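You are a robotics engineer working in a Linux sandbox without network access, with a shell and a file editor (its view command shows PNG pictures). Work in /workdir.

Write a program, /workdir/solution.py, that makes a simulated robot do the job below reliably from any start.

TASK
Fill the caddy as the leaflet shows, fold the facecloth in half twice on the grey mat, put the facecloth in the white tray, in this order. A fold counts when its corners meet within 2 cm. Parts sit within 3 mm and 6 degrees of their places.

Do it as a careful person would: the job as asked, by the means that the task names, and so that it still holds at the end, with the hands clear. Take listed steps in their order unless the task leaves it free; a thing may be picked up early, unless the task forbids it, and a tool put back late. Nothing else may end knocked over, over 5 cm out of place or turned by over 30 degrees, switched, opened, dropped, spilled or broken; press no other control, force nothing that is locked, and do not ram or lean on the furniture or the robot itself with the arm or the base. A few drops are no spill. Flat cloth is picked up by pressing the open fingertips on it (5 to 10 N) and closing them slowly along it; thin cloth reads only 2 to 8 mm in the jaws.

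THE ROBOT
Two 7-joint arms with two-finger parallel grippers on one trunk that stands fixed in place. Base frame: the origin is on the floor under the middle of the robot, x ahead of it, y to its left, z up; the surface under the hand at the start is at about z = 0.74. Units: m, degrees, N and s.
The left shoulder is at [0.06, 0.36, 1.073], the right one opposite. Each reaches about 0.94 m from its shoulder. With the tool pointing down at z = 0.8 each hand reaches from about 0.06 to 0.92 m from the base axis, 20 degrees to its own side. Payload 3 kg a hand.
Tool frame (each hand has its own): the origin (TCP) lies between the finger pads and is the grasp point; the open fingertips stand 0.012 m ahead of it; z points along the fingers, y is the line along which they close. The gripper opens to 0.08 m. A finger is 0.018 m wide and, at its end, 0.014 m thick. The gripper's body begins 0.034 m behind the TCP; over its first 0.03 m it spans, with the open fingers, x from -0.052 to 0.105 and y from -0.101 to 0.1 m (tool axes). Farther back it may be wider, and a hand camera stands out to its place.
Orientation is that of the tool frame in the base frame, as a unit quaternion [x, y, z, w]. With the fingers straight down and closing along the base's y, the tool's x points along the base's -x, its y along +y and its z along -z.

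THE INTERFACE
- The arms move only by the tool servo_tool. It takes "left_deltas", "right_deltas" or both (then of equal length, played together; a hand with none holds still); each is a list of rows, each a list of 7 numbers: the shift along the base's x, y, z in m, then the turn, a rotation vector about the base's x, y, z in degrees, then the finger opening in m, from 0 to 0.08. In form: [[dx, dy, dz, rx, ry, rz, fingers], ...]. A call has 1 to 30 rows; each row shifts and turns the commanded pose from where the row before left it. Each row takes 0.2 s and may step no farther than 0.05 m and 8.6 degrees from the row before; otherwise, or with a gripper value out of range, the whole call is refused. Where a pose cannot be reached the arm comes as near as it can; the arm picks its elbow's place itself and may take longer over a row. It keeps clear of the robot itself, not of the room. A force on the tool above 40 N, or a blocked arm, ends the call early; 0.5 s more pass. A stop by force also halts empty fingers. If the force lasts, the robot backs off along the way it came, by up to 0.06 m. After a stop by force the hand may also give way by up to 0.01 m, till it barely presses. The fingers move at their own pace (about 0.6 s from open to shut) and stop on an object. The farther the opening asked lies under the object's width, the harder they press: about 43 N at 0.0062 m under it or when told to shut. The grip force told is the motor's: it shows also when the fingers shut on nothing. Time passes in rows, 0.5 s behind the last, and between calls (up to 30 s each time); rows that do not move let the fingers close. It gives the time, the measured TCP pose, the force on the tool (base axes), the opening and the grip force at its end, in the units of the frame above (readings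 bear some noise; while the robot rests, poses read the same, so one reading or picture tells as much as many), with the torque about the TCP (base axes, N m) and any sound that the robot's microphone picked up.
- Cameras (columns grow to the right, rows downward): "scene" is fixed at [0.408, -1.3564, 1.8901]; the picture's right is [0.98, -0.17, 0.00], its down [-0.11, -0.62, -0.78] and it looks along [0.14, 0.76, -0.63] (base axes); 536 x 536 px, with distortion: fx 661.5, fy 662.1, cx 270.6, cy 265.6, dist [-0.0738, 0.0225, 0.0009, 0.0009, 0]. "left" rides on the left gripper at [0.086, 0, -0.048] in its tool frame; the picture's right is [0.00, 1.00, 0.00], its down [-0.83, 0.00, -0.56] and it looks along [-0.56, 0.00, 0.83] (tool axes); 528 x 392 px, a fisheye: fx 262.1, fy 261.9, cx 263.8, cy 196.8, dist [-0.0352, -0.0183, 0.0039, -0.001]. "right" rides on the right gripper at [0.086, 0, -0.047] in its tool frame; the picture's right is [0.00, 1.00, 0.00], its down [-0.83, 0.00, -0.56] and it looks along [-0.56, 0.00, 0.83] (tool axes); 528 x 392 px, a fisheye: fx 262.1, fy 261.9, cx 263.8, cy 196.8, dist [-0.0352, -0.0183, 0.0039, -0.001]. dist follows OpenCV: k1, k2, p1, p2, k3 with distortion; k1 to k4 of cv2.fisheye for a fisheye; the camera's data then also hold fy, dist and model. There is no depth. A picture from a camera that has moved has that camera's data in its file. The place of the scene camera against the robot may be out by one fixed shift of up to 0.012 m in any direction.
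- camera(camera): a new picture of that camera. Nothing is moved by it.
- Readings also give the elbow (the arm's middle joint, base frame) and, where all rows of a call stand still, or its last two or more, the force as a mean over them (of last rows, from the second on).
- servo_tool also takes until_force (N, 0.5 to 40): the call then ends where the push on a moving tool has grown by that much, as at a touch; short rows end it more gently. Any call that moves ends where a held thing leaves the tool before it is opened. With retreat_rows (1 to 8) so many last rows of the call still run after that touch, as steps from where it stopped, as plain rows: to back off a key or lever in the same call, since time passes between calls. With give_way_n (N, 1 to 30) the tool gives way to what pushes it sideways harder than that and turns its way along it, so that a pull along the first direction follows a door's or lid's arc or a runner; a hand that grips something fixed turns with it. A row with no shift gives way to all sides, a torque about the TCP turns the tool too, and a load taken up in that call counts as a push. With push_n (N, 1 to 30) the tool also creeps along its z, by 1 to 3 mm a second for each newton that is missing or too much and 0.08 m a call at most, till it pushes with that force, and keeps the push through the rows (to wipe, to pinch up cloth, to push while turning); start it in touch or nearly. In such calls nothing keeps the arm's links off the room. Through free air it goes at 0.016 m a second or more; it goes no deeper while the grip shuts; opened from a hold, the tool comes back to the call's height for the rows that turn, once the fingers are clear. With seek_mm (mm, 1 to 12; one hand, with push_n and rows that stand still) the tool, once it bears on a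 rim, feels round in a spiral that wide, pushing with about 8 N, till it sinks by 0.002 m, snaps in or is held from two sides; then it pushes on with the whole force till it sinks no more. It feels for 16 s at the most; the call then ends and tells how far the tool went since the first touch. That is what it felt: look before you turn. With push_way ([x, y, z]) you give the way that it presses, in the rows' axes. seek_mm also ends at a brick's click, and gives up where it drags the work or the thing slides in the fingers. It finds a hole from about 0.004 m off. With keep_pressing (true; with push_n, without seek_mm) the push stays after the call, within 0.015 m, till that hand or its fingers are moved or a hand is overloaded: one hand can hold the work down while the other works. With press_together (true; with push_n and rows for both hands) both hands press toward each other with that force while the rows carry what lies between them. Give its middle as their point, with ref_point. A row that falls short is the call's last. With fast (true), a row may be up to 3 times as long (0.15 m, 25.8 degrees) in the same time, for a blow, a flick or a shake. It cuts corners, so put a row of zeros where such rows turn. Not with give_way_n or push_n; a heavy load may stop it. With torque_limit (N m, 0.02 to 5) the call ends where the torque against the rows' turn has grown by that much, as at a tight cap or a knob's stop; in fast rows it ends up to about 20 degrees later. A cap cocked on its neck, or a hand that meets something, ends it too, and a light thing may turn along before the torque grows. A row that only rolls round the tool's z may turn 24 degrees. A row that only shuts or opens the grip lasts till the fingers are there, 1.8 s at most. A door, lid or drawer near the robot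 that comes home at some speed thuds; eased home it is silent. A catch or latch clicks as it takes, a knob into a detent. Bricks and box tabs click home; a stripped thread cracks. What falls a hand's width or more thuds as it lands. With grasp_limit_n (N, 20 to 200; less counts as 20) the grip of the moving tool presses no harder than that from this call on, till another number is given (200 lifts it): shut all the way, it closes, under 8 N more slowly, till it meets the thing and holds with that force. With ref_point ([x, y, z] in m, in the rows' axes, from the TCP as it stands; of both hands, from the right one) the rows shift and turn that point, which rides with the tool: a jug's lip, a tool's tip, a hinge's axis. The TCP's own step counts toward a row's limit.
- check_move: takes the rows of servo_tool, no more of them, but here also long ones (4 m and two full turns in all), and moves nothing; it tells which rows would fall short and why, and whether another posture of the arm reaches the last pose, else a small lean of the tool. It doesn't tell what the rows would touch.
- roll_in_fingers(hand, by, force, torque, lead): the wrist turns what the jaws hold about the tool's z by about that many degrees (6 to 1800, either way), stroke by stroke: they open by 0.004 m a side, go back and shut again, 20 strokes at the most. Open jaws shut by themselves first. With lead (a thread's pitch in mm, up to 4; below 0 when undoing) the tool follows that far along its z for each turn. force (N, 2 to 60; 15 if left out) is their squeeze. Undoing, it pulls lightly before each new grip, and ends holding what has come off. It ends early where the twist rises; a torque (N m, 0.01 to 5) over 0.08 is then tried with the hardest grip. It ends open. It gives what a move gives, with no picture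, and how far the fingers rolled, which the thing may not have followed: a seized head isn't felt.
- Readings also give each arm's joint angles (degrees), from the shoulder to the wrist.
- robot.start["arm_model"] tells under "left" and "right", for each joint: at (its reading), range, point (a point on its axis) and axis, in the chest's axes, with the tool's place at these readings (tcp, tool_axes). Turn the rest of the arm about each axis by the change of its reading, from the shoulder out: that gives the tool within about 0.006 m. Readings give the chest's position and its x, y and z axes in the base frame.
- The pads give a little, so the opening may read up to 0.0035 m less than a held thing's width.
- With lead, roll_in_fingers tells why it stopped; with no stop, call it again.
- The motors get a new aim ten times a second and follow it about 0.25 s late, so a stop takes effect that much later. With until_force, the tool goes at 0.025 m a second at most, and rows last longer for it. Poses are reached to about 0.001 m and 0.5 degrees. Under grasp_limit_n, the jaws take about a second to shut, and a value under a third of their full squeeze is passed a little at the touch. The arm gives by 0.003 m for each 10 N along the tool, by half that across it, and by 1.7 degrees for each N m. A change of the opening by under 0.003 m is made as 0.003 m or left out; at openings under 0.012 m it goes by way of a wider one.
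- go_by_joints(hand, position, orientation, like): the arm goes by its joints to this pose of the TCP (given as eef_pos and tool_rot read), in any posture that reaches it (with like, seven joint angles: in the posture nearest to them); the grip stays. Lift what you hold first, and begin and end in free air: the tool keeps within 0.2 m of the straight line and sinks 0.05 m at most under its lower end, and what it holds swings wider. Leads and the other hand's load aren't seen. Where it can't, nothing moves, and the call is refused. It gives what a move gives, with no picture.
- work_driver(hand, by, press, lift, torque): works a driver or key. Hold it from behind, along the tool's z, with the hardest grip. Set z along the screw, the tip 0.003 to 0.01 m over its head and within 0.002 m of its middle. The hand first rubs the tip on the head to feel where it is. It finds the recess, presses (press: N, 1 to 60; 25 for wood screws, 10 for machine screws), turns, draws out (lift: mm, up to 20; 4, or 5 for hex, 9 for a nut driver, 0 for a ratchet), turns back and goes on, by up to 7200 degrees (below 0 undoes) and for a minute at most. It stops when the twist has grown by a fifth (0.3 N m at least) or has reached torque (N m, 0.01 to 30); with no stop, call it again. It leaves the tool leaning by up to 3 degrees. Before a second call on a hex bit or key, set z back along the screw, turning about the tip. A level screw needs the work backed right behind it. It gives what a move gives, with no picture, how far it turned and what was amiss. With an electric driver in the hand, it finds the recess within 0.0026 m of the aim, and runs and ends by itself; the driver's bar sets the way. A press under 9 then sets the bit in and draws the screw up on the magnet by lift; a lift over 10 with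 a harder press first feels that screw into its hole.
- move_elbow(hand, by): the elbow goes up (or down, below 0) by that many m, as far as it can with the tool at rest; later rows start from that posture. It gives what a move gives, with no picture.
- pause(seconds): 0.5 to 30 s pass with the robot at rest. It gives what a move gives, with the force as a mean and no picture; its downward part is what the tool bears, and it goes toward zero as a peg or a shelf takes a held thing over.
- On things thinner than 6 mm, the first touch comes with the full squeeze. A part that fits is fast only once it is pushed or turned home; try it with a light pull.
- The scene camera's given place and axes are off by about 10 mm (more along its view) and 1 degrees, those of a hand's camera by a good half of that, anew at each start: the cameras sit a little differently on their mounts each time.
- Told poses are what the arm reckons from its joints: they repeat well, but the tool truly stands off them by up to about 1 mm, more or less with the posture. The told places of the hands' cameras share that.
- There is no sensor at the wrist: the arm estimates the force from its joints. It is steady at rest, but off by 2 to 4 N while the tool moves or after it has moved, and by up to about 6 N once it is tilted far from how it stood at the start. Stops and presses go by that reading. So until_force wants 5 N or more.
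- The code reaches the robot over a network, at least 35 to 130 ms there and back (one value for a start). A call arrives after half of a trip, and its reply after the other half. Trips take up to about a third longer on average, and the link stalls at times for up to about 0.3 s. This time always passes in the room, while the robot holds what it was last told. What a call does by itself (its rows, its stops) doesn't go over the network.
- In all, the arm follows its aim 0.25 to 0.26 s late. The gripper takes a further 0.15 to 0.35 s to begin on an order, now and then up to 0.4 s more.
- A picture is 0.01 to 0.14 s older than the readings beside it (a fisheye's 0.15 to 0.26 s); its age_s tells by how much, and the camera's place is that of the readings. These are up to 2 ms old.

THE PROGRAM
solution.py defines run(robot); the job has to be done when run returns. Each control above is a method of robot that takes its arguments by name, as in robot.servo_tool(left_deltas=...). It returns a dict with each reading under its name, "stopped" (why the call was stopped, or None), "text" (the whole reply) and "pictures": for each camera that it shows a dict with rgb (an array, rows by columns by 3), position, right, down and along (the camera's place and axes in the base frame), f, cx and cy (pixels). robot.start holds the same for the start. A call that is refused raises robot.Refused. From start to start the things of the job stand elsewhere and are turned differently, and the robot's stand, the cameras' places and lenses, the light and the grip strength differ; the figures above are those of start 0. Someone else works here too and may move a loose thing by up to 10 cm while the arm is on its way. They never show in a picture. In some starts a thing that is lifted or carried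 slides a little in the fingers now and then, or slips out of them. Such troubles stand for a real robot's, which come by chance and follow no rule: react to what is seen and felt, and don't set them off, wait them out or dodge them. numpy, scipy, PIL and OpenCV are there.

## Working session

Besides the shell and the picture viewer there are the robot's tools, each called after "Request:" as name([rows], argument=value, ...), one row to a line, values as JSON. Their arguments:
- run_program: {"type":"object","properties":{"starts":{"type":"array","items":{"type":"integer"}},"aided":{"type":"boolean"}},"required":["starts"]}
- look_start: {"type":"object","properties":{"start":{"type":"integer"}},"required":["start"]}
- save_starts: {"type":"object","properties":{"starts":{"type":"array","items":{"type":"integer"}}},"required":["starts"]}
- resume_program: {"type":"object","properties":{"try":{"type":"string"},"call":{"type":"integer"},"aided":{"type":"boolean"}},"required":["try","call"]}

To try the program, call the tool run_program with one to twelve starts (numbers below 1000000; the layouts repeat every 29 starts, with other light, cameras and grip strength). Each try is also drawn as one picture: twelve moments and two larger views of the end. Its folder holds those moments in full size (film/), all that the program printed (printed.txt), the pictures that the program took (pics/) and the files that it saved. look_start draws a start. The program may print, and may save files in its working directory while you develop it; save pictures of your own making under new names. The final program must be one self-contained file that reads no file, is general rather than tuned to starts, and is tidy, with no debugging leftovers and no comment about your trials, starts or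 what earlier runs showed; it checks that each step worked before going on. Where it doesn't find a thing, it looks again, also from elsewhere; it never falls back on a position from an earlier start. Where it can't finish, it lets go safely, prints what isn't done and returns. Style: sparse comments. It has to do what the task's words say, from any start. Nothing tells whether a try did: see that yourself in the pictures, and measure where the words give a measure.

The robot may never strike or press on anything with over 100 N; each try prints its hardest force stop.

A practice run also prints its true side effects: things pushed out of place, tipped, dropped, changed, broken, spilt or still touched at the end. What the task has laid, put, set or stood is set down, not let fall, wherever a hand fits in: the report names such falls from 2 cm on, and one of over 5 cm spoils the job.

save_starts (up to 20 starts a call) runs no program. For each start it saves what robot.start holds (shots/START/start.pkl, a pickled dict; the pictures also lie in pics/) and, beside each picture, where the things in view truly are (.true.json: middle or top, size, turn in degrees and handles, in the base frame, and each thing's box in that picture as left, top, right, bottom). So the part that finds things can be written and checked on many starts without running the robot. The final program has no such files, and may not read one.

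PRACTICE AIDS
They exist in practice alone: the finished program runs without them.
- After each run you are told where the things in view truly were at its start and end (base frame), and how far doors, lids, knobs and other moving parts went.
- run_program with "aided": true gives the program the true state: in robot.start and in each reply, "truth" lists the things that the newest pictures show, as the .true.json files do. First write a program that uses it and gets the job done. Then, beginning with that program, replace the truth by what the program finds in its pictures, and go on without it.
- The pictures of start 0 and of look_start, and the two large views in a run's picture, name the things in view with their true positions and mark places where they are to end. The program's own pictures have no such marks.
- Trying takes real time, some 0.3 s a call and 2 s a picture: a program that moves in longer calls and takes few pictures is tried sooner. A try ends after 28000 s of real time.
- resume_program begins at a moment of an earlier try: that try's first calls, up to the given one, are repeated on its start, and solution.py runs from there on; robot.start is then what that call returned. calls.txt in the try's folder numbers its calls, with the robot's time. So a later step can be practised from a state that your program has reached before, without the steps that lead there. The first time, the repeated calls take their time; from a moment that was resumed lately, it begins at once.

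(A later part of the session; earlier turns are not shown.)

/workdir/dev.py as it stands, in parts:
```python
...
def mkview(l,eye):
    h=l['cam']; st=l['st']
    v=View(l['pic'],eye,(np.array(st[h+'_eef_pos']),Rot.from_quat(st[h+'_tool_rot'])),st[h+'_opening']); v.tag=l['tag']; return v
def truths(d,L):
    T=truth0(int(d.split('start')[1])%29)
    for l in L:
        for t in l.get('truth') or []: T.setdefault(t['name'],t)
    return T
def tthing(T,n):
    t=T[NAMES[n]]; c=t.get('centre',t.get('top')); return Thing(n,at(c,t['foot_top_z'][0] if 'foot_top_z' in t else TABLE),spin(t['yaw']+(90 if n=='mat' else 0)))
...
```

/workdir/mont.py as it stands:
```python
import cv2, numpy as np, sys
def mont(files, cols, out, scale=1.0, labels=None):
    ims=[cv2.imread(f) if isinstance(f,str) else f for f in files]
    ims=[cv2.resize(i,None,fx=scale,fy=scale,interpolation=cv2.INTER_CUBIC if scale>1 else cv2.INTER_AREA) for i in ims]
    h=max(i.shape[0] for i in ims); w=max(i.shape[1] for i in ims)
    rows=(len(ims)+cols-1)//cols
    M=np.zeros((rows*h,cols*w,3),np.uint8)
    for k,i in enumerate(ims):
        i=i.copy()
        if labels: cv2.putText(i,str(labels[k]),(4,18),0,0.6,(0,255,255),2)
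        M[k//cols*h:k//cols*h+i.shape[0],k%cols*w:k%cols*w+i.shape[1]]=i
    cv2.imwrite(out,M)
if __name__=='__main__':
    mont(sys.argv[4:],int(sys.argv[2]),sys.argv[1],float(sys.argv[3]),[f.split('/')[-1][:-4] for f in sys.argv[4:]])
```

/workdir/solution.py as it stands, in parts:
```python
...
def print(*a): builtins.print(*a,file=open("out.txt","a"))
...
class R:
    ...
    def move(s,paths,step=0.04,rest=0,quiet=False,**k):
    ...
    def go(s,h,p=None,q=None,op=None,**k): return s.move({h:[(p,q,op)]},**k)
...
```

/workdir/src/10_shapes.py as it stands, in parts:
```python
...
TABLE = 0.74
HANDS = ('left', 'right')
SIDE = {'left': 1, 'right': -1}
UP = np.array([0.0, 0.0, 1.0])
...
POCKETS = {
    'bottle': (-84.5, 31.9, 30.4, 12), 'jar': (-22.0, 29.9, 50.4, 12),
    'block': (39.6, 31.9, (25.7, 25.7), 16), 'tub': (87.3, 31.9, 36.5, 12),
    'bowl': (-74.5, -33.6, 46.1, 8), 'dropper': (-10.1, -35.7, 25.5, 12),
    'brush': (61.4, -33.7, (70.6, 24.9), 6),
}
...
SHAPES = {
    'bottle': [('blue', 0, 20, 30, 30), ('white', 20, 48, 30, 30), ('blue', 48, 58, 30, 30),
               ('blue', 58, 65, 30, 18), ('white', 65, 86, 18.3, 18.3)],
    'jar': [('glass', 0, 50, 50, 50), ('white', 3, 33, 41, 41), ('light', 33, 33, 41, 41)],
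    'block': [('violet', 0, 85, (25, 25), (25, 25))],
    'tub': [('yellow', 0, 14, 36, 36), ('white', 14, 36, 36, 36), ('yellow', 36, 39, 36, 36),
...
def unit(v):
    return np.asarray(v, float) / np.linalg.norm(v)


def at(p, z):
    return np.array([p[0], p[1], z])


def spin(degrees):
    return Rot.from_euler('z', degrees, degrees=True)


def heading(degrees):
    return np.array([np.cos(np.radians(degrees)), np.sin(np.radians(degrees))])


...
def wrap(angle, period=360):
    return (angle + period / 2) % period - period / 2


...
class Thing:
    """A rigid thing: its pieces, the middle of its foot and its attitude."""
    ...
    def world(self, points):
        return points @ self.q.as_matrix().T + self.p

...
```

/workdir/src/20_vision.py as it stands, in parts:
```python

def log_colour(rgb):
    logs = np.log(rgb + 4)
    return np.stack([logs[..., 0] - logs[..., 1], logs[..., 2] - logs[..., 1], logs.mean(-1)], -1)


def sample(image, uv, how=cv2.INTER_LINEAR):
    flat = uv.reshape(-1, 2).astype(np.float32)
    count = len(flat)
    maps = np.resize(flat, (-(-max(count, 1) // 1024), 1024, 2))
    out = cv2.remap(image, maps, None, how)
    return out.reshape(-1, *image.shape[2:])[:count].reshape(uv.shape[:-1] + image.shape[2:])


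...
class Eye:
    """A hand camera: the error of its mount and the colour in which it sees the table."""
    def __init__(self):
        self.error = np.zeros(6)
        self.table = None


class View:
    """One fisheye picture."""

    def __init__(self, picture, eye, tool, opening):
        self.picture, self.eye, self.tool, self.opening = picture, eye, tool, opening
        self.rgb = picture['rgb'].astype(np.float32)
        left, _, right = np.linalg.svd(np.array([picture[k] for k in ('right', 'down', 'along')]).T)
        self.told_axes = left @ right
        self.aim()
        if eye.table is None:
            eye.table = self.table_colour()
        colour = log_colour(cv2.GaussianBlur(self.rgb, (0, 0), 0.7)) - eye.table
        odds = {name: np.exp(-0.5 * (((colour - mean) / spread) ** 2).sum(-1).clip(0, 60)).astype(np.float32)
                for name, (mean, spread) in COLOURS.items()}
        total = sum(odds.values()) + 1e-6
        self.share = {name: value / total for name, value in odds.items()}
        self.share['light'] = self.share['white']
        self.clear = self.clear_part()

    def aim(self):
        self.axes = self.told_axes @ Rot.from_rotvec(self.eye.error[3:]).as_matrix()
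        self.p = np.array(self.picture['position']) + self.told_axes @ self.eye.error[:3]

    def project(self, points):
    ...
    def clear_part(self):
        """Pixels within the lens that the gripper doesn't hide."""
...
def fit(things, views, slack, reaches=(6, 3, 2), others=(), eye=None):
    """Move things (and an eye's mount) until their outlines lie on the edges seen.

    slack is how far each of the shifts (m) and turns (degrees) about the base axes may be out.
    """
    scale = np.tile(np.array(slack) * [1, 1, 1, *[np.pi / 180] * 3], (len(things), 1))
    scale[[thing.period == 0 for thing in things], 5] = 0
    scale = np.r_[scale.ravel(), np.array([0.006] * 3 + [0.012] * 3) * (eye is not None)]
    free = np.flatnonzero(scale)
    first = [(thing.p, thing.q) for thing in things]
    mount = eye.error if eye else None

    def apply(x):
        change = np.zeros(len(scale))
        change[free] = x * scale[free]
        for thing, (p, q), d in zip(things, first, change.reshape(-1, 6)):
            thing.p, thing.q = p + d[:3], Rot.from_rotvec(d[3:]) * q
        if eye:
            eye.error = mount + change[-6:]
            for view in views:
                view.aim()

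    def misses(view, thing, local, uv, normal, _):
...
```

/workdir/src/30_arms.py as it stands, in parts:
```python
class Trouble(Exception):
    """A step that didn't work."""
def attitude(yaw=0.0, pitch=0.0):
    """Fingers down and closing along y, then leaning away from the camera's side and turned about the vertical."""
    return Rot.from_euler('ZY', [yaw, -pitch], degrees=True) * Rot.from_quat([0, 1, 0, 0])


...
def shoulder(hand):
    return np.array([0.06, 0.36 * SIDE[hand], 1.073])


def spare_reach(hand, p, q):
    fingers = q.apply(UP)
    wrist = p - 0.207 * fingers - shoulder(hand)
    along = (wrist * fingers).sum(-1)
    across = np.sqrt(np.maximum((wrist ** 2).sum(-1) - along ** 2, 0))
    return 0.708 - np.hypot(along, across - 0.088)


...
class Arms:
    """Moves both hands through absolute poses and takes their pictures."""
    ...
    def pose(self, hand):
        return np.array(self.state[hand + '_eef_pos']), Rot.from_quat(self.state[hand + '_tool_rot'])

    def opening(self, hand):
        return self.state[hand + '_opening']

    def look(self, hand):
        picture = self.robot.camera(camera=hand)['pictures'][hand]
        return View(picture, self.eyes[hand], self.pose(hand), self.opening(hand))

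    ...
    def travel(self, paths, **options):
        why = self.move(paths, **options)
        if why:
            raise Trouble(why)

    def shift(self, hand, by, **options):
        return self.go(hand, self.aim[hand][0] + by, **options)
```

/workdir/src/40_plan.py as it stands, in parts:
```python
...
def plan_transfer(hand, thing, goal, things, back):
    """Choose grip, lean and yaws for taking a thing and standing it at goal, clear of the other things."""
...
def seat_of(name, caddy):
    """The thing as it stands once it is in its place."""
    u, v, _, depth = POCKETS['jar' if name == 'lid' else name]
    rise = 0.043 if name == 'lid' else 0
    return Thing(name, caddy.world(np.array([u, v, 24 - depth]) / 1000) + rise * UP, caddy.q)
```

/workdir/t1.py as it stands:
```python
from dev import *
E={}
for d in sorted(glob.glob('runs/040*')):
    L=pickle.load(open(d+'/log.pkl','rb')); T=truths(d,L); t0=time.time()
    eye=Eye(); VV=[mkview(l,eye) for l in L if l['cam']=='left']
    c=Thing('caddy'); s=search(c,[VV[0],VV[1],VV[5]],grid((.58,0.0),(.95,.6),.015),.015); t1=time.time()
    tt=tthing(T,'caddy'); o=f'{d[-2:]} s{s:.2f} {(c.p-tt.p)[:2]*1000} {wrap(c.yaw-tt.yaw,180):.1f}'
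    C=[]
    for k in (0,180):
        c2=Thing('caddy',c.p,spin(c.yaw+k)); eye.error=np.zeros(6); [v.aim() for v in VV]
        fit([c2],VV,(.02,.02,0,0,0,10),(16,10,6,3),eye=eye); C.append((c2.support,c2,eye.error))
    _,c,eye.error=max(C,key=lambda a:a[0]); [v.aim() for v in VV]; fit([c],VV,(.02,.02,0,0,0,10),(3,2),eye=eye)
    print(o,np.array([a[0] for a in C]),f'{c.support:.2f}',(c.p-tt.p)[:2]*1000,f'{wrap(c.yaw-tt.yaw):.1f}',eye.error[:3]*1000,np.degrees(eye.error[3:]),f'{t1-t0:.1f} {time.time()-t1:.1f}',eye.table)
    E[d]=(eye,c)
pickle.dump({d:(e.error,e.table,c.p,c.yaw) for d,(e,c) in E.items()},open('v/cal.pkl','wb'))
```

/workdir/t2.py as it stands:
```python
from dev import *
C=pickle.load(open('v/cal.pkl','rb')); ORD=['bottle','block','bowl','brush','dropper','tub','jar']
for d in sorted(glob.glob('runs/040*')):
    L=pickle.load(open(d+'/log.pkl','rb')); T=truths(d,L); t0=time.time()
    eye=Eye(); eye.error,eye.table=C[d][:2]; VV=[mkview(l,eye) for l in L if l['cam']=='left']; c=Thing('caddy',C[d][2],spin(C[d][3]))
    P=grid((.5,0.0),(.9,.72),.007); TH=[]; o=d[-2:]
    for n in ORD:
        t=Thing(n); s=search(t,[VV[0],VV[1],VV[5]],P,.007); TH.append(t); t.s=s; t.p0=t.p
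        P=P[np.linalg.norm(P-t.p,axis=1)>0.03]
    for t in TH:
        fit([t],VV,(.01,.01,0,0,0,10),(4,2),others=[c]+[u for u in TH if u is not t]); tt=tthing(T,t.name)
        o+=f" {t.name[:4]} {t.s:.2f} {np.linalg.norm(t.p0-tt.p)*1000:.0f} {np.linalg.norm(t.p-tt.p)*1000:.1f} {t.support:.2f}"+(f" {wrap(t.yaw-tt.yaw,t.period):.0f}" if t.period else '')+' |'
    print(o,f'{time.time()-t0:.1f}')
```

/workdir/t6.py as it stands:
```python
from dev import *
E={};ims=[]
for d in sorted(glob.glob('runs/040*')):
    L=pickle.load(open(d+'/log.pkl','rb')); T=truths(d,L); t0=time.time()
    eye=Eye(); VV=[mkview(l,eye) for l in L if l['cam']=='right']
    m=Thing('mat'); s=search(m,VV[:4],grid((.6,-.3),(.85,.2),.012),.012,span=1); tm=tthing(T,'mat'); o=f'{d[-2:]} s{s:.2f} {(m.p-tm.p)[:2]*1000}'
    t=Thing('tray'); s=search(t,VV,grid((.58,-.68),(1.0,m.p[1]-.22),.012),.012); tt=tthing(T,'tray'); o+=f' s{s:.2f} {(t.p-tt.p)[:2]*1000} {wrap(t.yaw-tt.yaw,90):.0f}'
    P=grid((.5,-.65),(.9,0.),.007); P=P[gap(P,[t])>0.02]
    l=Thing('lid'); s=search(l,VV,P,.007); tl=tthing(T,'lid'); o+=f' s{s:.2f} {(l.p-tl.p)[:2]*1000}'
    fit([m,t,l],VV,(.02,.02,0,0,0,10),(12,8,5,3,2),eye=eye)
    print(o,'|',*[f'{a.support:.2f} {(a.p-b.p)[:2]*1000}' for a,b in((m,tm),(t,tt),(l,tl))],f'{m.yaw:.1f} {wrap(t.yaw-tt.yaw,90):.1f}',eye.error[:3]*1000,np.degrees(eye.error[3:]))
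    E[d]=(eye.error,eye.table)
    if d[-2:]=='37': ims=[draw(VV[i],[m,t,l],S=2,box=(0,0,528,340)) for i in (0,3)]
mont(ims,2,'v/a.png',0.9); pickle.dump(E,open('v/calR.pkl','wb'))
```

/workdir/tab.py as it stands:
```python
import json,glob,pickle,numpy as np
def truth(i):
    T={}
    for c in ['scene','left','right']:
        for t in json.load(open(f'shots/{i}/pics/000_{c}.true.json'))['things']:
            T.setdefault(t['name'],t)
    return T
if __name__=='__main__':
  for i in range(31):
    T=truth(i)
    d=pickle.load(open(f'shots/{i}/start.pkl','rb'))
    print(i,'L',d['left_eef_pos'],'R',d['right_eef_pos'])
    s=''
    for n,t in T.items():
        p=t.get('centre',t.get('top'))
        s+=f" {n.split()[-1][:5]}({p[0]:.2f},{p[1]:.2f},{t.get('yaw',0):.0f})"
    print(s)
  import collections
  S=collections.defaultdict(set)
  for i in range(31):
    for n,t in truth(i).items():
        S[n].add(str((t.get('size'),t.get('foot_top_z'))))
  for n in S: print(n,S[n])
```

View /workdir/v/a.png

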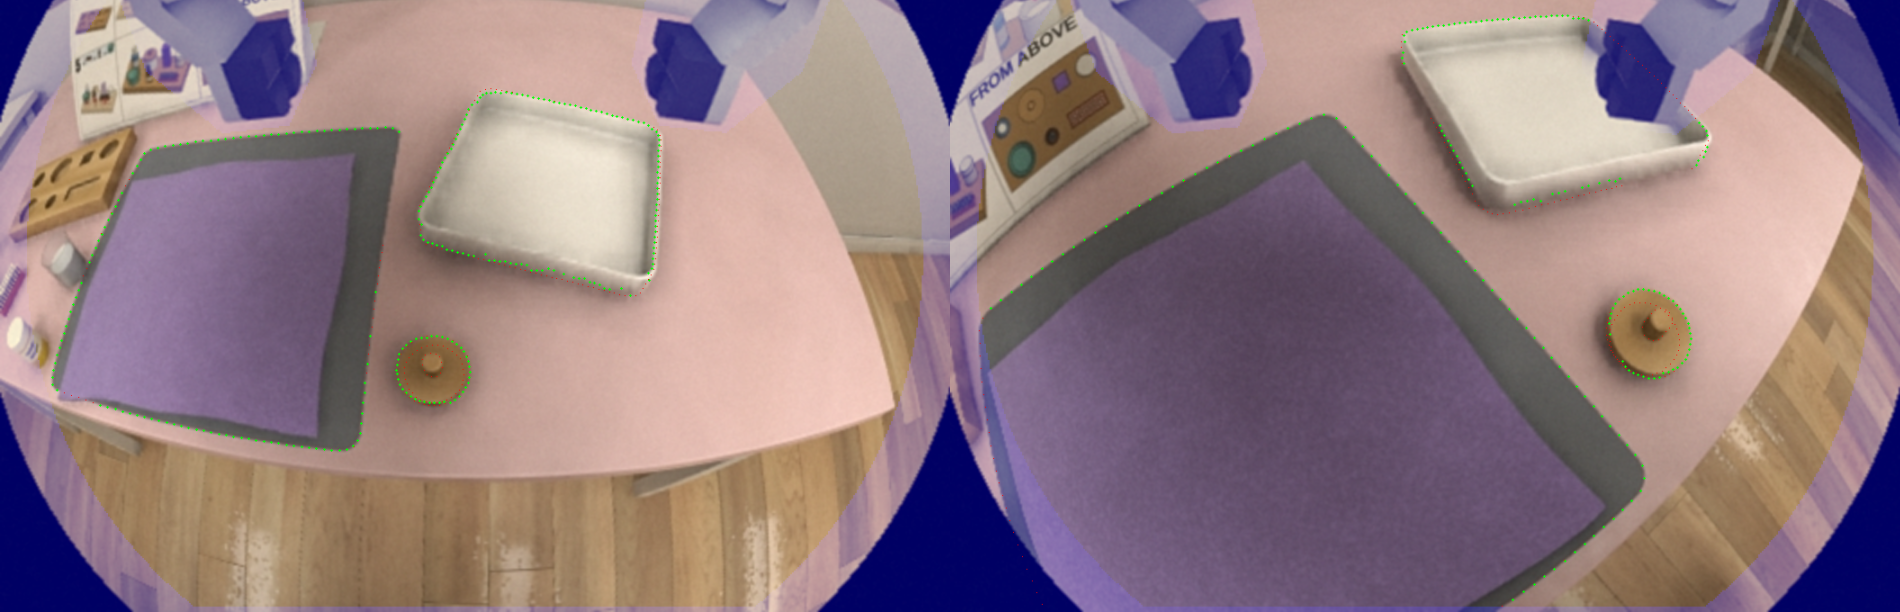

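```bash
cd /workdir; cat > src/25_search.py <<'E'


def probes(thing):
    """Points on a thing's coloured faces and, with a negative weight, just beside it."""
    rows = []
    pieces = [piece for piece in thing.pieces if piece.surface in (*COLOURS, 'light')]
    widths = [np.ptp(piece.rings[1, :, 0]) for piece in pieces]
    count = 16 if thing.radius > 0.1 else 8
    for k, piece in enumerate(pieces):
        low, high = (spaced(ring, count) for ring in piece.rings)
        outward = high * [1, 1, 0] / np.linalg.norm(high[:, :2], axis=1)[:, None]
        if high[0, 2] - low[0, 2] > 0.005:
            rows += [(piece.surface, p * [0.9, 0.9, 1], n, 1) for p, n in zip((low + high) / 2, outward)]
        if max(widths[k + 1:], default=0) < widths[k] / 2:
            inset = min(0.012, np.linalg.norm(high[:, :2], axis=1).min() / 4)
            rows += [(piece.surface, p - n * inset, UP, 1) for p, n in zip(high, outward)]
            if widths[k] > 0.55 * max(widths):
                rows += [(piece.surface, p + n * 0.012, UP, -0.6) for p, n in zip(high, outward)]
    return rows


def spaced(ring, count):
    ring = np.vstack([ring, ring[:1]])
    along = np.r_[0, np.cumsum(np.linalg.norm(np.diff(ring, axis=0), axis=1))]
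    return np.stack([np.interp(np.arange(count) * along[-1] / count, along, c) for c in ring.T], -1)


def likeness(thing, views, places, yaw):
    """How well the colours seen agree with the thing standing at each of the places."""
    gained, possible = np.zeros(len(places)), np.full(len(places), 0.5)
    turn = spin(yaw).as_matrix()
    for surface, point, normal, sign in probes(thing):
        points = places + turn @ point
        for view in views:
            ray = view.p - points
            uv = view.project(points)
            weight = (ray @ (turn @ normal) / np.linalg.norm(ray, axis=1)).clip(0)
            weight *= sample(view.clear, uv, cv2.INTER_NEAREST)
            share = sample(view.share[surface], uv)
            if surface == 'grey':
                share += sample(view.share['cloth'], uv)
            gained += sign * weight * share
            possible += weight * (sign > 0)
    return gained / possible


def grid(low, high, step, z=TABLE):
    x, y = np.meshgrid(np.arange(low[0], high[0], step), np.arange(low[1], high[1], step))
    return np.c_[x.ravel(), y.ravel(), np.full(x.size, z)]


def search(thing, views, places, step, span=None):
    """Stand the thing at the best of the places and turns; gives its likeness there."""
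    for turns in (22.5, 5):
        yaws = np.arange(0, span or thing.period or 1, turns)
        scores = np.array([likeness(thing, views, places, yaw) for yaw in yaws])
        k, i = np.unravel_index(scores.argmax(), scores.shape)
        thing.p, thing.q = places[i], spin(yaws[k])
        places = grid(thing.p - 1.5 * step, thing.p + 1.6 * step, step / 3, thing.p[2])
    return scores.max()
E
python3 - <<'E'
s=open('/workdir/src/20_vision.py').read()
s=s.replace("""        self.share['light'] = self.share['white']
""","""        self.share['light'] = self.share['white']
        self.share['grey'] += self.share['white']
""")
open('/workdir/src/20_vision.py','w').write(s)
E
sed -i 's/(12,8,5,3,2),eye=eye)/(20,12,8,5,3,2),eye=eye)/' t6.py; python3 t6.py; python3 t1.py | cut -c1-90; python3 t2.py
```

```text
31 s0.54 [-45.   0.] s0.85 [ 2. 10.] 3 s0.65 [8.17 6.17] | 0.99 [-1.11  0.53] 0.70 [ 1.32 -0.31] 0.80 [-1.47 -0.29] 0.1 0.4 [  0.49  -2.65 -23.12] [-0.2  -0.25 -0.03]
32 s0.89 [ 7. -4.] s0.89 [-4.  3.] 4 s0.72 [-0.5  -0.83] | 0.76 [-0.8  -0.14] 0.63 [ 1.38 -0.14] 0.87 [-0.87 -0.71] 0.0 0.1 [ 7.71  0.95 -2.05] [-0.09 -0.57 -0.2 ]
34 s0.83 [3. 2.] s0.89 [ 4. -2.] -2 s0.77 [ 1.17 -4.83] | 0.69 [-1.83 -0.39] 0.72 [ 1.03 -1.23] 0.85 [-1.44 -1.14] 0.2 0.3 [ 1.87 -4.29 -4.  ] [0.13 0.11 0.17]
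35 s0.84 [ 7. -2.] s0.90 [-1. -2.] 2 s0.80 [-0.5  -6.17] | 0.65 [-1.1  -0.74] 0.70 [ 0.62 -2.12] 0.86 [-1.63 -0.52] 0.0 0.2 [ 5.21 -3.6  -3.22] [ 0.04 -0.04 -0.09]
36 s0.83 [  3. -14.] s0.82 [-2. -6.] 1 s0.77 [-1.83 -6.5 ] | 0.51 [-0.73 -0.28] 0.55 [ 8.83 -2.72] 0.81 [-0.1  -1.37] 0.1 0.3 [-0.2  -1.28  7.52] [-0.08 -0.34 -0.48]
37 s0.90 [-3. -2.] s0.88 [-9.  4.] 2 s0.77 [-2.83  1.83] | 0.95 [-0.28 -0.26] 0.63 [2.3  0.16] 0.86 [ 0.02 -0.5 ] 0.1 0.4 [0.96 2.04 0.31] [-0.6  -0.18 -0.54]
38 s0.82 [ 3. -2.] s0.85 [-5. 13.] -1 s0.61 [ 4.5 13.5] | 0.64 [-1.31  0.18] 0.77 [ 1.07 -1.77] 0.74 [ 0.08 -0.55] 0.2 -0.1 [-1.31  2.29 -8.15] [-0.6  -0.33  0.12]
40 s0.87 [-1.  2.] s0.88 [-9.  5.] -1 s0.72 [1.5  4.17] | 0.79 [-0.71 -1.06] 0.74 [ 2.43 -1.89] 0.81 [-1.13 -0.69] 0.0 -0.0 [-5.35 -0.29 -4.28] [-0.6  -0.13 -0.39]
45 s0.86 [-5. -6.] s0.91 [-2.  5.] 2 s0.71 [1.5  5.17] | 0.61 [-0.06  0.22] 0.70 [ 1.43 -0.87] 0.83 [ 0.24 -0.54] 0.0 0.4 [ 3.67 -0.93 -2.23] [-0.54 -0.63 -0.2 ]
49 s0.88 [-3. -6.] s0.93 [-1.  4.] 3 s0.78 [1.5 0.5] | 0.79 [-0.98 -0.17] 0.70 [ 1.04 -0.84] 0.84 [-0.24 -1.3 ] 0.2 0.7 [ 0.71 -3.04 -8.17] [-0.33  0.13  0.13]
54 s0.93 [-1.  4.] s0.91 [3. 0.] 2 s0.73 [ 4.17 -4.5 ] | 0.96 [-1.72  0.95] 0.52 [-0.84  0.4 ] 0.69 [-1.29  0.89] 0.1 0.6 [ 0.86 -5.96  0.39] [-0.22 -0.26  0.67]
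56 s0.81 [-1. -2.] s0.89 [-6.  3.] -1 s0.76 [3.5 0.5] | 0.94 [0.15 0.93] 0.72 [1.41 1.52] 0.75 [0.1  1.44] 0.0 -0.2 [ 3.97  2.51 -9.86] [ 0.11 -0.45 -0.04]
31 s0.72 [-2.5  0.5] -2.0 [0.99 0.44] 0.99 [-0.59  0.31] 0.1 [-1.92 -6.05 -4.48] [-0.28 -0
32 s0.65 [ 1.5 -8.5] 1.0 [0.4  0.98] 0.99 [0.42 0.57] 0.2 [5.62 1.56 6.56] [ 0.13  0.14 -0
34 s0.73 [-5.5  1.5] 0.0 [0.42 0.99] 0.99 [-0.7   0.41] 0.1 [-0.16 -0.02 -0.48] [-0.35 -0.
35 s0.72 [-4.5  1.5] -1.0 [0.99 0.43] 0.99 [-0.05  1.  ] 0.3 [ 1.15 -5.31 -1.82] [-0.5   0
36 s0.71 [-5.5 -5.5] -1.0 [0.98 0.4 ] 0.98 [-0.13 -0.72] 0.5 [8.06 7.15 5.29] [ 0.38 -0.1 
37 s0.62 [-13.5   2.5] -2.0 [0.42 0.97] 0.97 [-0.47  0.15] -0.3 [-3.6   2.92 -6.29] [-0.49
38 s0.75 [-0.5 -3.5] 0.0 [0.97 0.42] 0.97 [-0.1   0.48] -0.1 [ 5.18 -2.46 -5.7 ] [ 0.36 -0
40 s0.73 [-2.5 -0.5] -1.0 [0.43 0.98] 0.99 [ 0.09 -0.17] 0.4 [-1.48  0.07  7.27] [-0.25  0
45 s0.75 [ 0.5 -3.5] -2.0 [0.99 0.42] 0.99 [-0.38  0.15] 0.5 [ 1.03 -5.13  0.92] [-0.18  0
49 s0.64 [-8.5 -3.5] 1.0 [0.97 0.41] 0.97 [0.76 1.01] -0.0 [ 3.4  -1.84  0.46] [-0.62  0.8
54 s0.71 [-3.5  5.5] 2.0 [0.41 0.97] 0.97 [-1.06 -0.15] 0.6 [-0.6   0.3   5.75] [-0.16 -0.
56 s0.73 [-7.5  2.5] 3.0 [0.99 0.43] 0.99 [1.03 1.42] 0.4 [ -1.08   3.85 -13.5 ] [0.33 0.6
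31 bott 0.89 0 0.0 0.67 | bloc 0.75 1 0.7 0.94 -0 | bowl 0.94 5 0.6 0.78 | brus 0.59 4 1.7 0.53 1 | drop 0.74 1 0.5 0.79 | tub 0.84 2 0.8 0.74 | jar 0.82 2 0.7 0.58 | 3.5
32 bott 0.84 1 0.8 0.79 | bloc 0.68 3 3.5 0.42 -42 | bowl 0.95 6 1.5 0.72 | brus 0.72 4 1.5 0.59 0 | drop 0.69 2 1.3 0.69 | tub 0.87 2 0.5 0.67 | jar 0.84 3 1.6 0.53 | 3.5
34 bott 0.87 2 1.2 0.65 | bloc 0.74 2 0.3 0.98 1 | bowl 0.94 5 1.2 0.51 | brus 0.62 1 1.2 0.55 -0 | drop 0.56 1 0.5 0.79 | tub 0.86 2 0.2 0.66 | jar 0.84 3 1.7 0.53 | 3.4
35 bott 0.85 1 0.9 0.71 | bloc 0.74 1 0.8 0.93 0 | bowl 0.94 5 2.7 0.72 | brus 0.62 1 0.8 0.46 -0 | drop 0.60 1 0.9 0.80 | tub 0.86 1 1.0 0.62 | jar 0.80 5 0.6 0.55 | 3.2
36 bott 0.85 2 1.8 0.74 | bloc 0.78 2 0.6 0.98 1 | bowl 0.93 4 1.7 0.66 | brus 0.60 491 496.0 0.26 -17 | drop 0.59 1 1.2 0.78 | tub 0.78 1 1.4 0.54 | jar 0.85 5 0.8 0.57 | 3.3
37 bott 0.90 2 0.6 0.81 | bloc 0.73 7 0.7 0.55 12 | bowl 0.95 4 0.9 0.61 | brus 0.62 1 0.4 0.51 0 | drop 0.57 3 1.3 0.75 | tub 0.87 2 0.2 0.77 | jar 0.82 4 1.6 0.60 | 3.2
38 bott 0.88 1 0.3 0.76 | bloc 0.73 3 0.9 0.95 -0 | bowl 0.95 6 0.6 0.56 | brus 0.62 0 0.8 0.48 0 | drop 0.64 1 0.6 0.74 | tub 0.82 4 0.3 0.78 | jar 0.83 4 1.0 0.58 | 3.3
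40 bott 0.86 1 0.3 0.72 | bloc 0.72 2 1.4 0.96 0 | bowl 0.94 3 0.9 0.68 | brus 0.59 2 1.1 0.58 0 | drop 0.66 2 1.1 0.80 | tub 0.90 2 0.7 0.74 | jar 0.81 3 1.9 0.64 | 3.3
45 bott 0.90 4 2.0 0.79 | bloc 0.73 5 1.2 0.98 -1 | bowl 0.95 3 1.8 0.62 | brus 0.56 3 1.3 0.43 0 | drop 0.57 1 1.1 0.70 | tub 0.87 1 0.5 0.75 | jar 0.79 3 2.1 0.72 | 3.3
49 bott 0.88 2 0.8 0.60 | bloc 0.68 5 1.3 0.41 39 | bowl 0.95 1 2.0 0.67 | brus 0.62 1 1.3 0.52 -0 | drop 0.66 2 1.2 0.70 | tub 0.83 3 1.1 0.69 | jar 0.77 3 0.4 0.55 | 3.3
54 bott 0.91 1 1.0 0.59 | bloc 0.77 1 0.8 0.96 -1 | bowl 0.91 5 1.5 0.58 | brus 0.62 491 490.6 0.22 79 | drop 0.63 2 0.5 0.70 | tub 0.78 2 1.4 0.68 | jar 0.70 1 3.2 0.63 | 3.2
56 bott 0.85 3 1.2 0.84 | bloc 0.77 2 1.4 0.96 -0 | bowl 0.95 5 1.2 0.73 | brus 0.62 2 2.7 0.46 -0 | drop 0.72 3 1.7 0.82 | tub 0.89 1 1.8 0.58 | jar 0.83 5 2.4 0.54 | 3.1
```

```bash
cd /workdir; python3 - <<'E'
s=open('src/25_search.py').read()
a=s.index('def likeness'); b=s.index('def grid')
s=s[:a]+'''def likeness(thing, views, places, yaw):
    """How well the colours seen agree with the thing standing at each of the places."""
    sums = {}
    turn = spin(yaw).as_matrix()
    for surface, point, normal, sign in probes(thing):
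        points = places + turn @ point
        total = sums.setdefault(surface, np.full((2, len(places)), [[0.05], [0.5]]))
        for view in views:
            ray = view.p - points
            uv = view.project(points)
            weight = (ray @ (turn @ normal) / np.linalg.norm(ray, axis=1)).clip(0)
            weight *= sample(view.clear, uv, cv2.INTER_NEAREST)
            share = sample(view.share[surface], uv)
            if surface == 'grey':
                share += sample(view.share['cloth'], uv)
            total += [sign * weight * share, weight * (sign > 0)]
    return np.exp(np.mean([np.log((a / b).clip(0) + 0.1) for a, b in sums.values()], 0)) - 0.1


'''+s[b:]
s+='''

def locate(thing, views, places, step, others=()):
    """Search the places for a thing and fit its outline. Gives whether it was found; if not, it stays as it was."""
    before = thing.p, thing.q
    for _ in range(3):
        if not len(places) or search(thing, views, places, step) < 0.3:
            break
        p, q, fits = thing.p, thing.q, []
        for turn in (0, 22, 45, -22) if thing.name == 'block' else (0,):
            thing.p, thing.q = p, spin(turn) * q
            fit([thing], views, ON_TABLE, (8, 4, 2), others)
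            fits.append((thing.support, thing.p, thing.q))
        thing.support, thing.p, thing.q = max(fits, key=lambda result: result[0])
        if thing.support > 0.35:
            return True
        places = places[np.linalg.norm(places - p, axis=1) > 0.03]
    thing.p, thing.q = before
    return False


def calibrate(eye, views, target, places, spans, others=()):
    """Find the target, and from its outline in several views the error of the camera's mount."""
    guesses = []
    for along in (0, -0.014, 0.014):
        eye.set([0, 0, along, 0, 0, 0], views)
        guesses.append((search(target, views[:3], places, 0.014, spans[0]), eye.error, target.p, target.q))
    _, error, p, q = max(guesses, key=lambda guess: guess[0])
    fits = []
    for turn in spans[1]:
        eye.set(error, views)
        target.p, target.q = p, spin(turn) * q
        fit([target], views, ON_TABLE, (18, 12, 7, 4, 2, 2), others, eye)
        fits.append((target.support, eye.error, target.p, target.q))
    target.support, error, target.p, target.q = max(fits, key=lambda result: result[0])
    eye.set(error, views)
    for view in views:
        view.clear = view.clear_part()
'''
open('src/25_search.py','w').write(s)
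s=open('src/20_vision.py').read()
s=s.replace("""        self.table = None
""","""        self.table = None

    def set(self, error, views):
        self.error = np.array(error, float)
        for view in views:
            view.aim()
""")
s=s.replace("""            eye.error = mount + change[-6:]
            for view in views:
                view.aim()
""","""            eye.set(mount + change[-6:], views)
""")
s=s.replace("np.array([0.006] * 3 + [0.012] * 3)","np.array([0.01] * 3 + [0.015] * 3)")
s=s.replace("\n\ndef log_colour","\n\n# How far a fit may move a thing: shifts (m) and turns (degrees) about the base axes.\nON_TABLE = (0.02, 0.02, 0, 0, 0, 15)\n\n\ndef log_colour",1)
s=s.replace('''    """Move things (and an eye's mount) until their outlines lie on the edges seen.

    slack is how far each of the shifts (m) and turns (degrees) about the base axes may be out.
    """''','''    """Move things (and an eye's mount) until their outlines lie on the edges seen."""''')
open('src/20_vision.py','w').write(s)
s=open('src/10_shapes.py').read()
s=s.replace("('blue', 0, 20, 30, 30), ('white', 20, 48, 30, 30), ('blue', 48, 58, 30, 30)","('blue', 0, 14, 29.5, 29.5), ('white', 14, 44, 29.5, 29.5), ('blue', 44, 55, 29.5, 29.5)").replace("('blue', 58, 65, 30, 18), ('white', 65, 86, 18.3, 18.3)","('blue', 55, 63, 29.5, 18), ('white', 63, 86, 18.3, 18.3)")
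open('src/10_shapes.py','w').write(s)
E
cat > src/50_caddy.py <<'E'


ORDER = ('bottle', 'jar', 'tub', 'block', 'lid', 'brush', 'dropper', 'bowl')
CRUISE = 0.885
IN_HAND = (0.004, 0.004, 0, 3, 3, 3)
SLID = (0.006, 0.006, 0.006, 6, 6, 6)
FROM_NEARBY = (0.01, 0.01, 0.001, 0.3, 0.3, 5)


class Bench:
    """What stands on the table, and the steps that fill the caddy."""

    def __init__(self, arms):
        self.arms = arms
        self.things = {name: Thing(name) for name in SHAPES}
        self.caddy, self.mat, self.tray = (self.things[name] for name in ('caddy', 'mat', 'tray'))
        self.found, self.seated = set(), []

    def others(self, *names):
        return [self.things[name] for name in self.things if name in self.found - {'mat', *names}]

    def park(self, hand):
        p = self.arms.aim[hand][0]
        self.arms.move({hand: [(at(p, max(p[2], 0.93)), None, None),
                               ((0.5, 0.42 * SIDE[hand], 1.0), attitude(), 0.08)]})

    def view_from(self, hand, p, yaw=0):
        """A picture from a pose, or from as near to it as the arm reaches."""
        p, q, now = np.array(p, float), attitude(yaw), self.arms.aim[hand][0]
        p -= unit(at(p - shoulder(hand), 0)) * max(0, 0.005 - spare_reach(hand, p, q))
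        self.arms.move({hand: [(at(now, max(now[2], CRUISE)), None, None), (at(p, max(p[2], CRUISE)), q, 0.08),
                               (p, None, None)]}, rest=1)
        return self.arms.look(hand)

    def free_places(self, thing, low, high, step=0.007):
        places = grid(low, high, step, thing.p[2])
        return places[gap(places + 0.002 * UP, self.others(thing.name)) > 0.006]

    def survey_left(self):
        views = [self.view_from('left', p, yaw) for p, yaw in
                 (((0.68, 0.5, 1.0), -65), ((0.58, 0.34, 1.02), 0), ((0.68, 0.24, 1.0), 65))]
        places = grid((0.58, 0.0), (0.95, 0.62), 0.014)
        search(self.caddy, views, places, 0.014)
        views += [self.view_from('left', at(self.caddy.p + (-0.03, -0.01 * side, 0), 0.89), 65 * side)
                  for side in (1, 0, -1)]
        calibrate(self.arms.eyes['left'], views, self.caddy, places, (180, (0, 180)))
        if self.caddy.support < 0.6:
            raise Trouble('the caddy was not found')
        self.found.add('caddy')
        for name in ('bottle', 'block', 'bowl', 'dropper', 'brush', 'tub', 'jar'):
            thing = self.things[name]
            if locate(thing, views[:3], self.free_places(thing, (0.5, -0.05), (0.92, 0.74)), 0.007, self.others(name)):
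                self.found.add(name)

    def survey_right(self):
        views = [self.view_from('right', p, yaw) for p, yaw in
                 (((0.6, -0.22, 1.02), 0), ((0.68, -0.33, 0.98), 65), ((0.62, -0.02, 1.0), -55))]
        places = grid((0.6, -0.32), (0.86, 0.2), 0.014)
        search(self.mat, views, places, 0.014, 1)
        views += [self.view_from('right', at(self.mat.p + by, 0.91), yaw) for by, yaw in
                  (((-0.06, -0.1, 0), -25), ((-0.03, -0.16, 0), 60))]
        calibrate(self.arms.eyes['right'], views, self.mat, places, (1, (0,)))
        if self.mat.support < 0.3:
            raise Trouble('the mat was not found')
        self.found.add('mat')
        beside = grid((0.58, -0.7), (1.0, self.mat.p[1] - 0.22), 0.012)
        if locate(self.tray, views, beside, 0.012):
            self.found.add('tray')
        lid = self.things['lid']
        if locate(lid, views, self.free_places(lid, (0.5, -0.68), (0.9, 0.05)), 0.007, self.others('lid')):
            self.found.add('lid')

    def find_again(self, hand, thing):
        """Look for a thing from above, near where it was and then from farther round."""
        centre = thing.p if thing.name in self.found else np.array([0.66, 0.33 * SIDE[hand], TABLE])
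        for reach, height, yaw in ((0.16, 0.93, 0), (0.2, 0.96, 60), (0.35, 1.02, -60)):
            view = self.view_from(hand, at(centre[:2] - heading(yaw) * 0.04, height), yaw)
            places = self.free_places(thing, centre - reach, centre + reach, 0.006)
            if locate(thing, [view], places, 0.006, self.others(thing.name)):
                self.found.add(thing.name)
                return
        raise Trouble(f'the {thing.name} was not found')

    def is_there(self, thing, views):
        """Fit a thing near where it is thought to be; gives whether it is there."""
        before = thing.p, thing.q
        fit([thing], views, ON_TABLE, (10, 5, 2), self.others(thing.name))
        if thing.support > 0.3 and likeness(thing, views[:1], thing.p[None], thing.yaw)[0] > 0.25:
            return True
        thing.p, thing.q = before
        return False

    def back_edge(self):
        return max(self.caddy.world(self.caddy.pieces[0].rings[0])[:, 0].max(), self.mat.p[0] + 0.17) + 0.015

    def take(self, hand, thing, goal):
        """Grip a thing. Gives the planned attitude for setting it down, or None if it has to be found again."""
        arms = self.arms
        around = self.others(thing.name, 'jar' if thing.name == 'lid' and goal.p[2] > 0.77 else '')
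        _, grip, _, (_, p, q, _), (_, _, q_put, _) = plan_transfer(hand, thing, goal, around, self.back_edge())
        planned, offset, turn = thing.p, p - thing.p, thing.yaw
        hover, now = thing.p[2] + thing.height + 0.028, arms.aim[hand][0]
        arms.travel({hand: [(at(now, max(now[2], CRUISE)), None, None), (at(p, CRUISE), q, grip[1] + 0.024)]})
        arms.travel({hand: [(at(p, hover), None, None)]}, step=0.02, rest=2)
        views = [arms.look(hand)]
        if not self.is_there(thing, views) or np.linalg.norm(thing.p - planned) > 0.008:
            return None
        q = spin(wrap(thing.yaw - turn, thing.period) if thing.period else 0) * q
        arms.travel({hand: [(at(thing.p + offset, hover), q, None)]})
        blocked = arms.go(hand, thing.p + offset, step=0.005, rest=1, until_force=9)
        views.insert(0, arms.look(hand))
        planned = thing.p
        if blocked or not self.is_there(thing, views[:1]) or np.linalg.norm(thing.p - planned) > 0.005:
            return None
        fit([thing], views, ON_TABLE, (3, 2), self.others(thing.name))
        arms.shift(hand, thing.p + offset - arms.pose(hand)[0], rest=1)
        soft = thing.name == 'block'
        arms.go(hand, opening=grip[1] - 0.005 if soft else 0, rest=5, grasp_limit_n=30)
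        if abs(arms.opening(hand) - grip[1]) > 0.007:
            arms.go(hand, opening=grip[1] + 0.024, rest=3)
            return None
        self.width = arms.opening(hand)
        self.note_hold(hand, thing)
        return q_put

    def note_hold(self, hand, thing):
        p, q = self.arms.pose(hand)
        self.hold = q.inv().apply(thing.p - p), q.inv() * thing.q

    def follow(self, hand, thing):
        """Move the held thing's model with the hand."""
        p, q = self.arms.pose(hand)
        thing.p, thing.q = p + q.apply(self.hold[0]), q * self.hold[1]

    def measure_hold(self, hand, thing, view):
        """Fit the held thing in a picture; gives whether it is still in the fingers."""
        others, fits = self.others(thing.name), []
        for slack, reaches in ((IN_HAND, (6, 3, 2)), (SLID, (14, 8, 4, 2))):
            self.follow(hand, thing)
            fit([thing], [view], slack, reaches, others)
            fits.append((thing.support, thing.p, thing.q))
        slid = abs(fits[1][1][2] - fits[0][1][2]) > 0.0012 and fits[1][0] > fits[0][0] + 0.05
        thing.support, thing.p, thing.q = fits[int(slid)]
        if thing.support > 0.2:
            self.note_hold(hand, thing)
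        self.follow(hand, thing)
        return abs(self.arms.opening(hand) - self.width) < 0.004

    def line_up(self, hand, thing, goal, height):
        """The tool's pose that has the held thing upright over goal, with its foot at a height."""
        self.follow(hand, thing)
        p, q = self.arms.pose(hand)
        fix = Rot.from_rotvec(np.cross(thing.q.apply(UP), UP) * max(0, 1 - 0.7 / max(thing.tilt, 0.1)))
        if thing.period:
            fix = spin(wrap(goal.yaw - thing.yaw, thing.period)) * fix
        p_aim, q_aim = self.arms.aim[hand]
        return at(goal.p, height) + fix.apply(p - thing.p) + p_aim - p, fix * q_aim

    def carry(self, hand, thing, goal, q, height):
        arms = self.arms
        p = goal.p - q.apply(self.hold[0])
        rise = p[2] - goal.p[2]
        cruise = max(0.85 + rise, CRUISE)
        arms.travel({hand: [(at(arms.aim[hand][0], cruise), None, None), (at(p, cruise), q, None)]}, step=0.03)
        arms.travel({hand: [(at(p, height + rise), None, None)]}, step=0.02, rest=2)

    def let_go(self, hand):
        arms = self.arms
        arms.go(hand, opening=self.width + 0.011, rest=4)
        arms.shift(hand, 0.055 * UP, step=0.014, rest=1)

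    def seat(self, thing, q):
        """Bring the held thing to its place in the caddy and let go; gives whether it got there."""
        arms, hand = self.arms, 'left'
        goal = seat_of(thing.name, self.caddy)
        rim = goal.p[2] + (7 if thing.name == 'lid' else POCKETS[thing.name][3]) / 1000
        self.carry(hand, thing, goal, q, rim + 0.014)
        for attempt in range(4):
            for height in (0.004, 0.002) if attempt == 0 else (0.002,):
                view = arms.look(hand)
                if not self.measure_hold(hand, thing, view):
                    return False
                caddy = Thing('caddy', self.caddy.p, self.caddy.q)
                fit([caddy], [view], FROM_NEARBY, (6, 3, 2), self.others('caddy'))
                goal = seat_of(thing.name, caddy)
                trace('over', thing.name, (thing.p - goal.p) * 1000, thing.tilt, thing.support, caddy.support, (caddy.p - self.caddy.p) * 1000, self.hold[0] * 1000)
                arms.go(hand, *self.line_up(hand, thing, goal, rim + height), step=0.005, rest=2)
            self.caddy.p, self.caddy.q = at(caddy.p, TABLE), spin(caddy.yaw)
            arms.go(hand, *self.line_up(hand, thing, goal, goal.p[2] - 0.002), step=0.003, rest=1, until_force=6)
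            self.follow(hand, thing)
            trace('down', thing.name, (thing.p - goal.p) * 1000, rim - goal.p[2])
            if thing.p[2] < rim - 0.003:
                break
            if attempt >= 2:
                arms.go(hand, rest=12, push_n=8, seek_mm=3)
                self.follow(hand, thing)
                if thing.p[2] < rim - 0.003:
                    break
            arms.shift(hand, 0.003 * UP, rest=2)
        else:
            raise Trouble(f'the {thing.name} does not go into its place')
        self.let_go(hand)
        thing.p, thing.q = goal.p, goal.q
        self.seated.append(thing.name)
        arms.look(hand)
        return True

    def pass_lid(self):
        """Set the lid down on the cloth, where both hands reach."""
        arms, lid = self.arms, self.things['lid']
        goal = Thing('lid', (self.mat.p[0] - 0.05, np.clip(0, self.mat.p[1] - 0.06, self.mat.p[1] + 0.07), TABLE + 0.005))
        for _ in range(4):
            q = self.take('right', lid, goal) if 'lid' in self.found else None
            if q is not None:
                self.carry('right', lid, goal, q, goal.p[2] + 0.008)
                arms.shift('right', -0.012 * UP, step=0.003, rest=1, until_force=5)
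                self.follow('right', lid)
                trace('lid at', lid.p)
                lid.p, lid.q = at(lid.p, goal.p[2]), goal.q
                self.let_go('right')
                self.park('right')
                return
            self.find_again('right', lid)
        raise Trouble('the lid could not be picked up')

    def fill_caddy(self):
        for name in ORDER:
            thing = self.things[name]
            if name == 'lid':
                self.park('left')
                self.pass_lid()
            for _ in range(5):
                q = self.take('left', thing, seat_of(name, self.caddy)) if name in self.found else None
                if q is not None and self.seat(thing, q):
                    break
                trace('again', name, q is not None)
                self.find_again('left', thing)
            else:
                raise Trouble(f'the {name} could not be picked up')
E
cat > src/90_run.py <<'E'


def run(robot):
    bench = Bench(Arms(robot))
    bench.survey_right()
    bench.park('right')
    bench.survey_left()
    bench.fill_caddy()
    bench.park('left')
E
cat > tail.py <<'E'


import pickle, inspect, traceback
np.set_printoptions(precision=2,suppress=True,linewidth=200)
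_LOG=[]; _T=[0.0]; _B=[None]
def trace(*a):
    with open('out.txt','a') as f: print(f'{_T[0]:.1f}',*[round(float(x),3) if isinstance(x,(float,np.floating)) else x for x in a],file=f)
class _Spy:
    def __init__(s,r): s.r=r; s.start=r.start; s.st=r.start; s.n=0
    def __getattr__(s,name):
        def call(**k):
            a=getattr(s.r,name)(**k); s.n+=1; st=[f.function for f in inspect.stack(0)[1:6]]
            who=next((f for f in st if f not in('look','move','go','travel','shift','<listcomp>','<dictcomp>')),'')
            if name=='camera':
                b=_B[0]; fr=[f.frame.f_locals for f in inspect.stack(0)[1:6]]; th=next((f['thing'].name for f in fr if isinstance(f.get('thing'),Thing)),'')
                _LOG.append(dict(tag=who,thing=th,n=s.n,cam=k['camera'],pic=a['pictures'][k['camera']],st={u:v for u,v in s.st.items() if u not in('pictures','truth')},truth=a.get('truth'),
                   eye={h:(e.error,e.table) for h,e in b.arms.eyes.items()},things={n:(t.p,t.q.as_quat()) for n,t in b.things.items() if n in b.found},hold=(b.hold[0],b.hold[1].as_quat()) if hasattr(b,'hold') else None))
                with open('log.pkl','ab') as f: pickle.dump(_LOG[-1],f)
                trace('  pic',len(_LOG)-1,'call',s.n,who,th)
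            elif 'time' in a:
                s.st=a; _T[0]=a['time']
                if name!='servo_tool' or a['stopped'] or 'until_force' in k or 'push_n' in k or 'grasp_limit_n' in k:
                    trace('  call',s.n,who,*[f"{h[0]} {a[h+'_eef_pos']} F{a[h+'_contact_force']} op{a[h+'_opening']} g{a[h+'_grip_force']}" for h in HANDS if h+'_deltas' in k],(a['stopped'] or '')[:60])
            return a
        return call
_init=Bench.__init__
def _i(s,*a): _B[0]=s; _init(s,*a)
Bench.__init__=_i
_run=run
def run(robot):
    try: _run(_Spy(robot))
    except Exception: trace(traceback.format_exc()); print(traceback.format_exc()[-300:])
E
cat > mk.sh <<'E'
#!/bin/sh
cd /workdir; cat src/*.py "$@" tail.py > solution.py; python3 -m py_compile solution.py
E
chmod +x mk.sh; ./mk.sh
cat >> dev.py <<'E'
def trace(*a): print(*a)
def load(d):
    L=[]
    with open(d+'/log.pkl','rb') as f:
        while True:
            try: L.append(pickle.load(f))
            except EOFError: break
    return L
def lview(L,i):
    l=L[i]; eye=Eye(); eye.error,eye.table=L[-1]['eye'][l['cam']]; return mkview(l,eye)
def lthings(l): return {n:Thing(n,p,Rot.from_quat(q)) for n,(p,q) in l['things'].items()}
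def rdir(r,s): return glob.glob(f'runs/{int(r):03d}_start{s}')[0]
E
cat > t1.py <<'E'
from dev import *
for d in sorted(glob.glob('runs/040*')):
    L=pickle.load(open(d+'/log.pkl','rb')); T=truths(d,L); t0=time.time()
    eye=Eye(); VV=[mkview(l,eye) for l in L if l['cam']=='left']; VV=[VV[i] for i in (5,0,1,2,3,4)]
    b=Bench(None); it=iter(VV); b.view_from=lambda *a:next(it); b.arms=type('A',(),{'eyes':{'left':eye}}); b.survey_left(); o=d[-2:]
    for n in b.found:
        t=b.things[n]; tt=tthing(T,n); o+=f" {n[:4]} {np.linalg.norm(t.p-tt.p)*1000:.1f} {t.support:.2f}"+(f" {wrap(t.yaw-tt.yaw,t.period):.0f}" if t.period else '')+' |'
    print(o,len(b.found),f'{time.time()-t0:.1f}')
E
python3 t1.py
```

```text
31 bowl 0.5 0.77 | drop 0.6 0.84 | brus 1.8 0.54 1 | bott 0.9 0.76 | tub 0.9 0.84 | bloc 0.9 0.99 -1 | cadd 0.7 1.00 0 | 7 8.7
32 bowl 1.5 0.85 | drop 0.8 0.81 | jar 0.8 0.61 | brus 1.8 0.54 1 | bott 0.6 0.83 | tub 0.5 0.87 | bloc 0.7 1.00 0 | cadd 0.7 0.99 0 | 8 8.3
34 bowl 1.2 0.55 | drop 0.6 0.82 | jar 0.4 0.61 | brus 1.1 0.60 -0 | bott 0.9 0.85 | tub 0.4 0.75 | bloc 0.6 0.97 1 | cadd 0.8 0.99 0 | 8 8.3
35 bowl 2.6 0.82 | drop 0.9 0.79 | jar 0.9 0.58 | brus 0.9 0.55 0 | bott 1.3 0.79 | tub 0.9 0.93 | bloc 0.8 0.89 0 | cadd 1.0 0.99 0 | 8 8.5
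36 bowl 1.6 0.72 | drop 1.1 0.80 | jar 0.6 0.71 | brus 1.5 0.48 -1 | bott 1.4 0.81 | tub 1.2 0.85 | bloc 0.7 1.00 1 | cadd 0.7 0.98 0 | 8 8.5
37 bowl 0.8 0.64 | drop 1.3 0.74 | jar 1.7 0.69 | brus 0.1 0.58 0 | bott 0.3 0.83 | tub 0.2 0.82 | bloc 0.9 0.98 0 | cadd 0.5 0.97 -0 | 8 8.3
38 bowl 0.6 0.68 | drop 0.8 0.78 | jar 0.4 0.65 | brus 0.6 0.59 -0 | bott 0.4 0.85 | tub 0.5 0.88 | bloc 0.9 0.98 -0 | cadd 0.5 0.97 -0 | 8 8.4
40 bowl 0.7 0.73 | drop 0.6 0.77 | jar 1.6 0.65 | brus 1.3 0.59 -0 | bott 0.6 0.86 | tub 0.7 0.87 | bloc 1.2 0.98 0 | cadd 0.2 0.98 0 | 8 8.6
45 bowl 1.6 0.64 | drop 0.9 0.78 | brus 1.7 0.53 -0 | bott 1.3 0.82 | tub 0.6 0.76 | bloc 1.2 0.98 -1 | cadd 0.4 0.99 0 | 7 8.6
49 bowl 2.2 0.66 | drop 0.8 0.76 | jar 0.4 0.65 | brus 1.6 0.59 0 | bott 0.9 0.81 | tub 0.8 0.84 | bloc 1.4 0.96 -0 | cadd 1.3 0.97 -0 | 8 8.2
54 bowl 1.4 0.59 | drop 0.5 0.78 | jar 2.7 0.63 | brus 1.4 0.51 -1 | bott 0.7 0.83 | tub 1.6 0.86 | bloc 1.0 0.96 1 | cadd 1.1 0.97 1 | 8 8.5
56 bowl 1.2 0.75 | drop 1.6 0.83 | jar 1.0 0.66 | brus 1.7 0.49 1 | bott 1.0 0.74 | tub 1.7 0.85 | bloc 1.3 0.97 -0 | cadd 1.8 0.99 0 | 8 8.4
```

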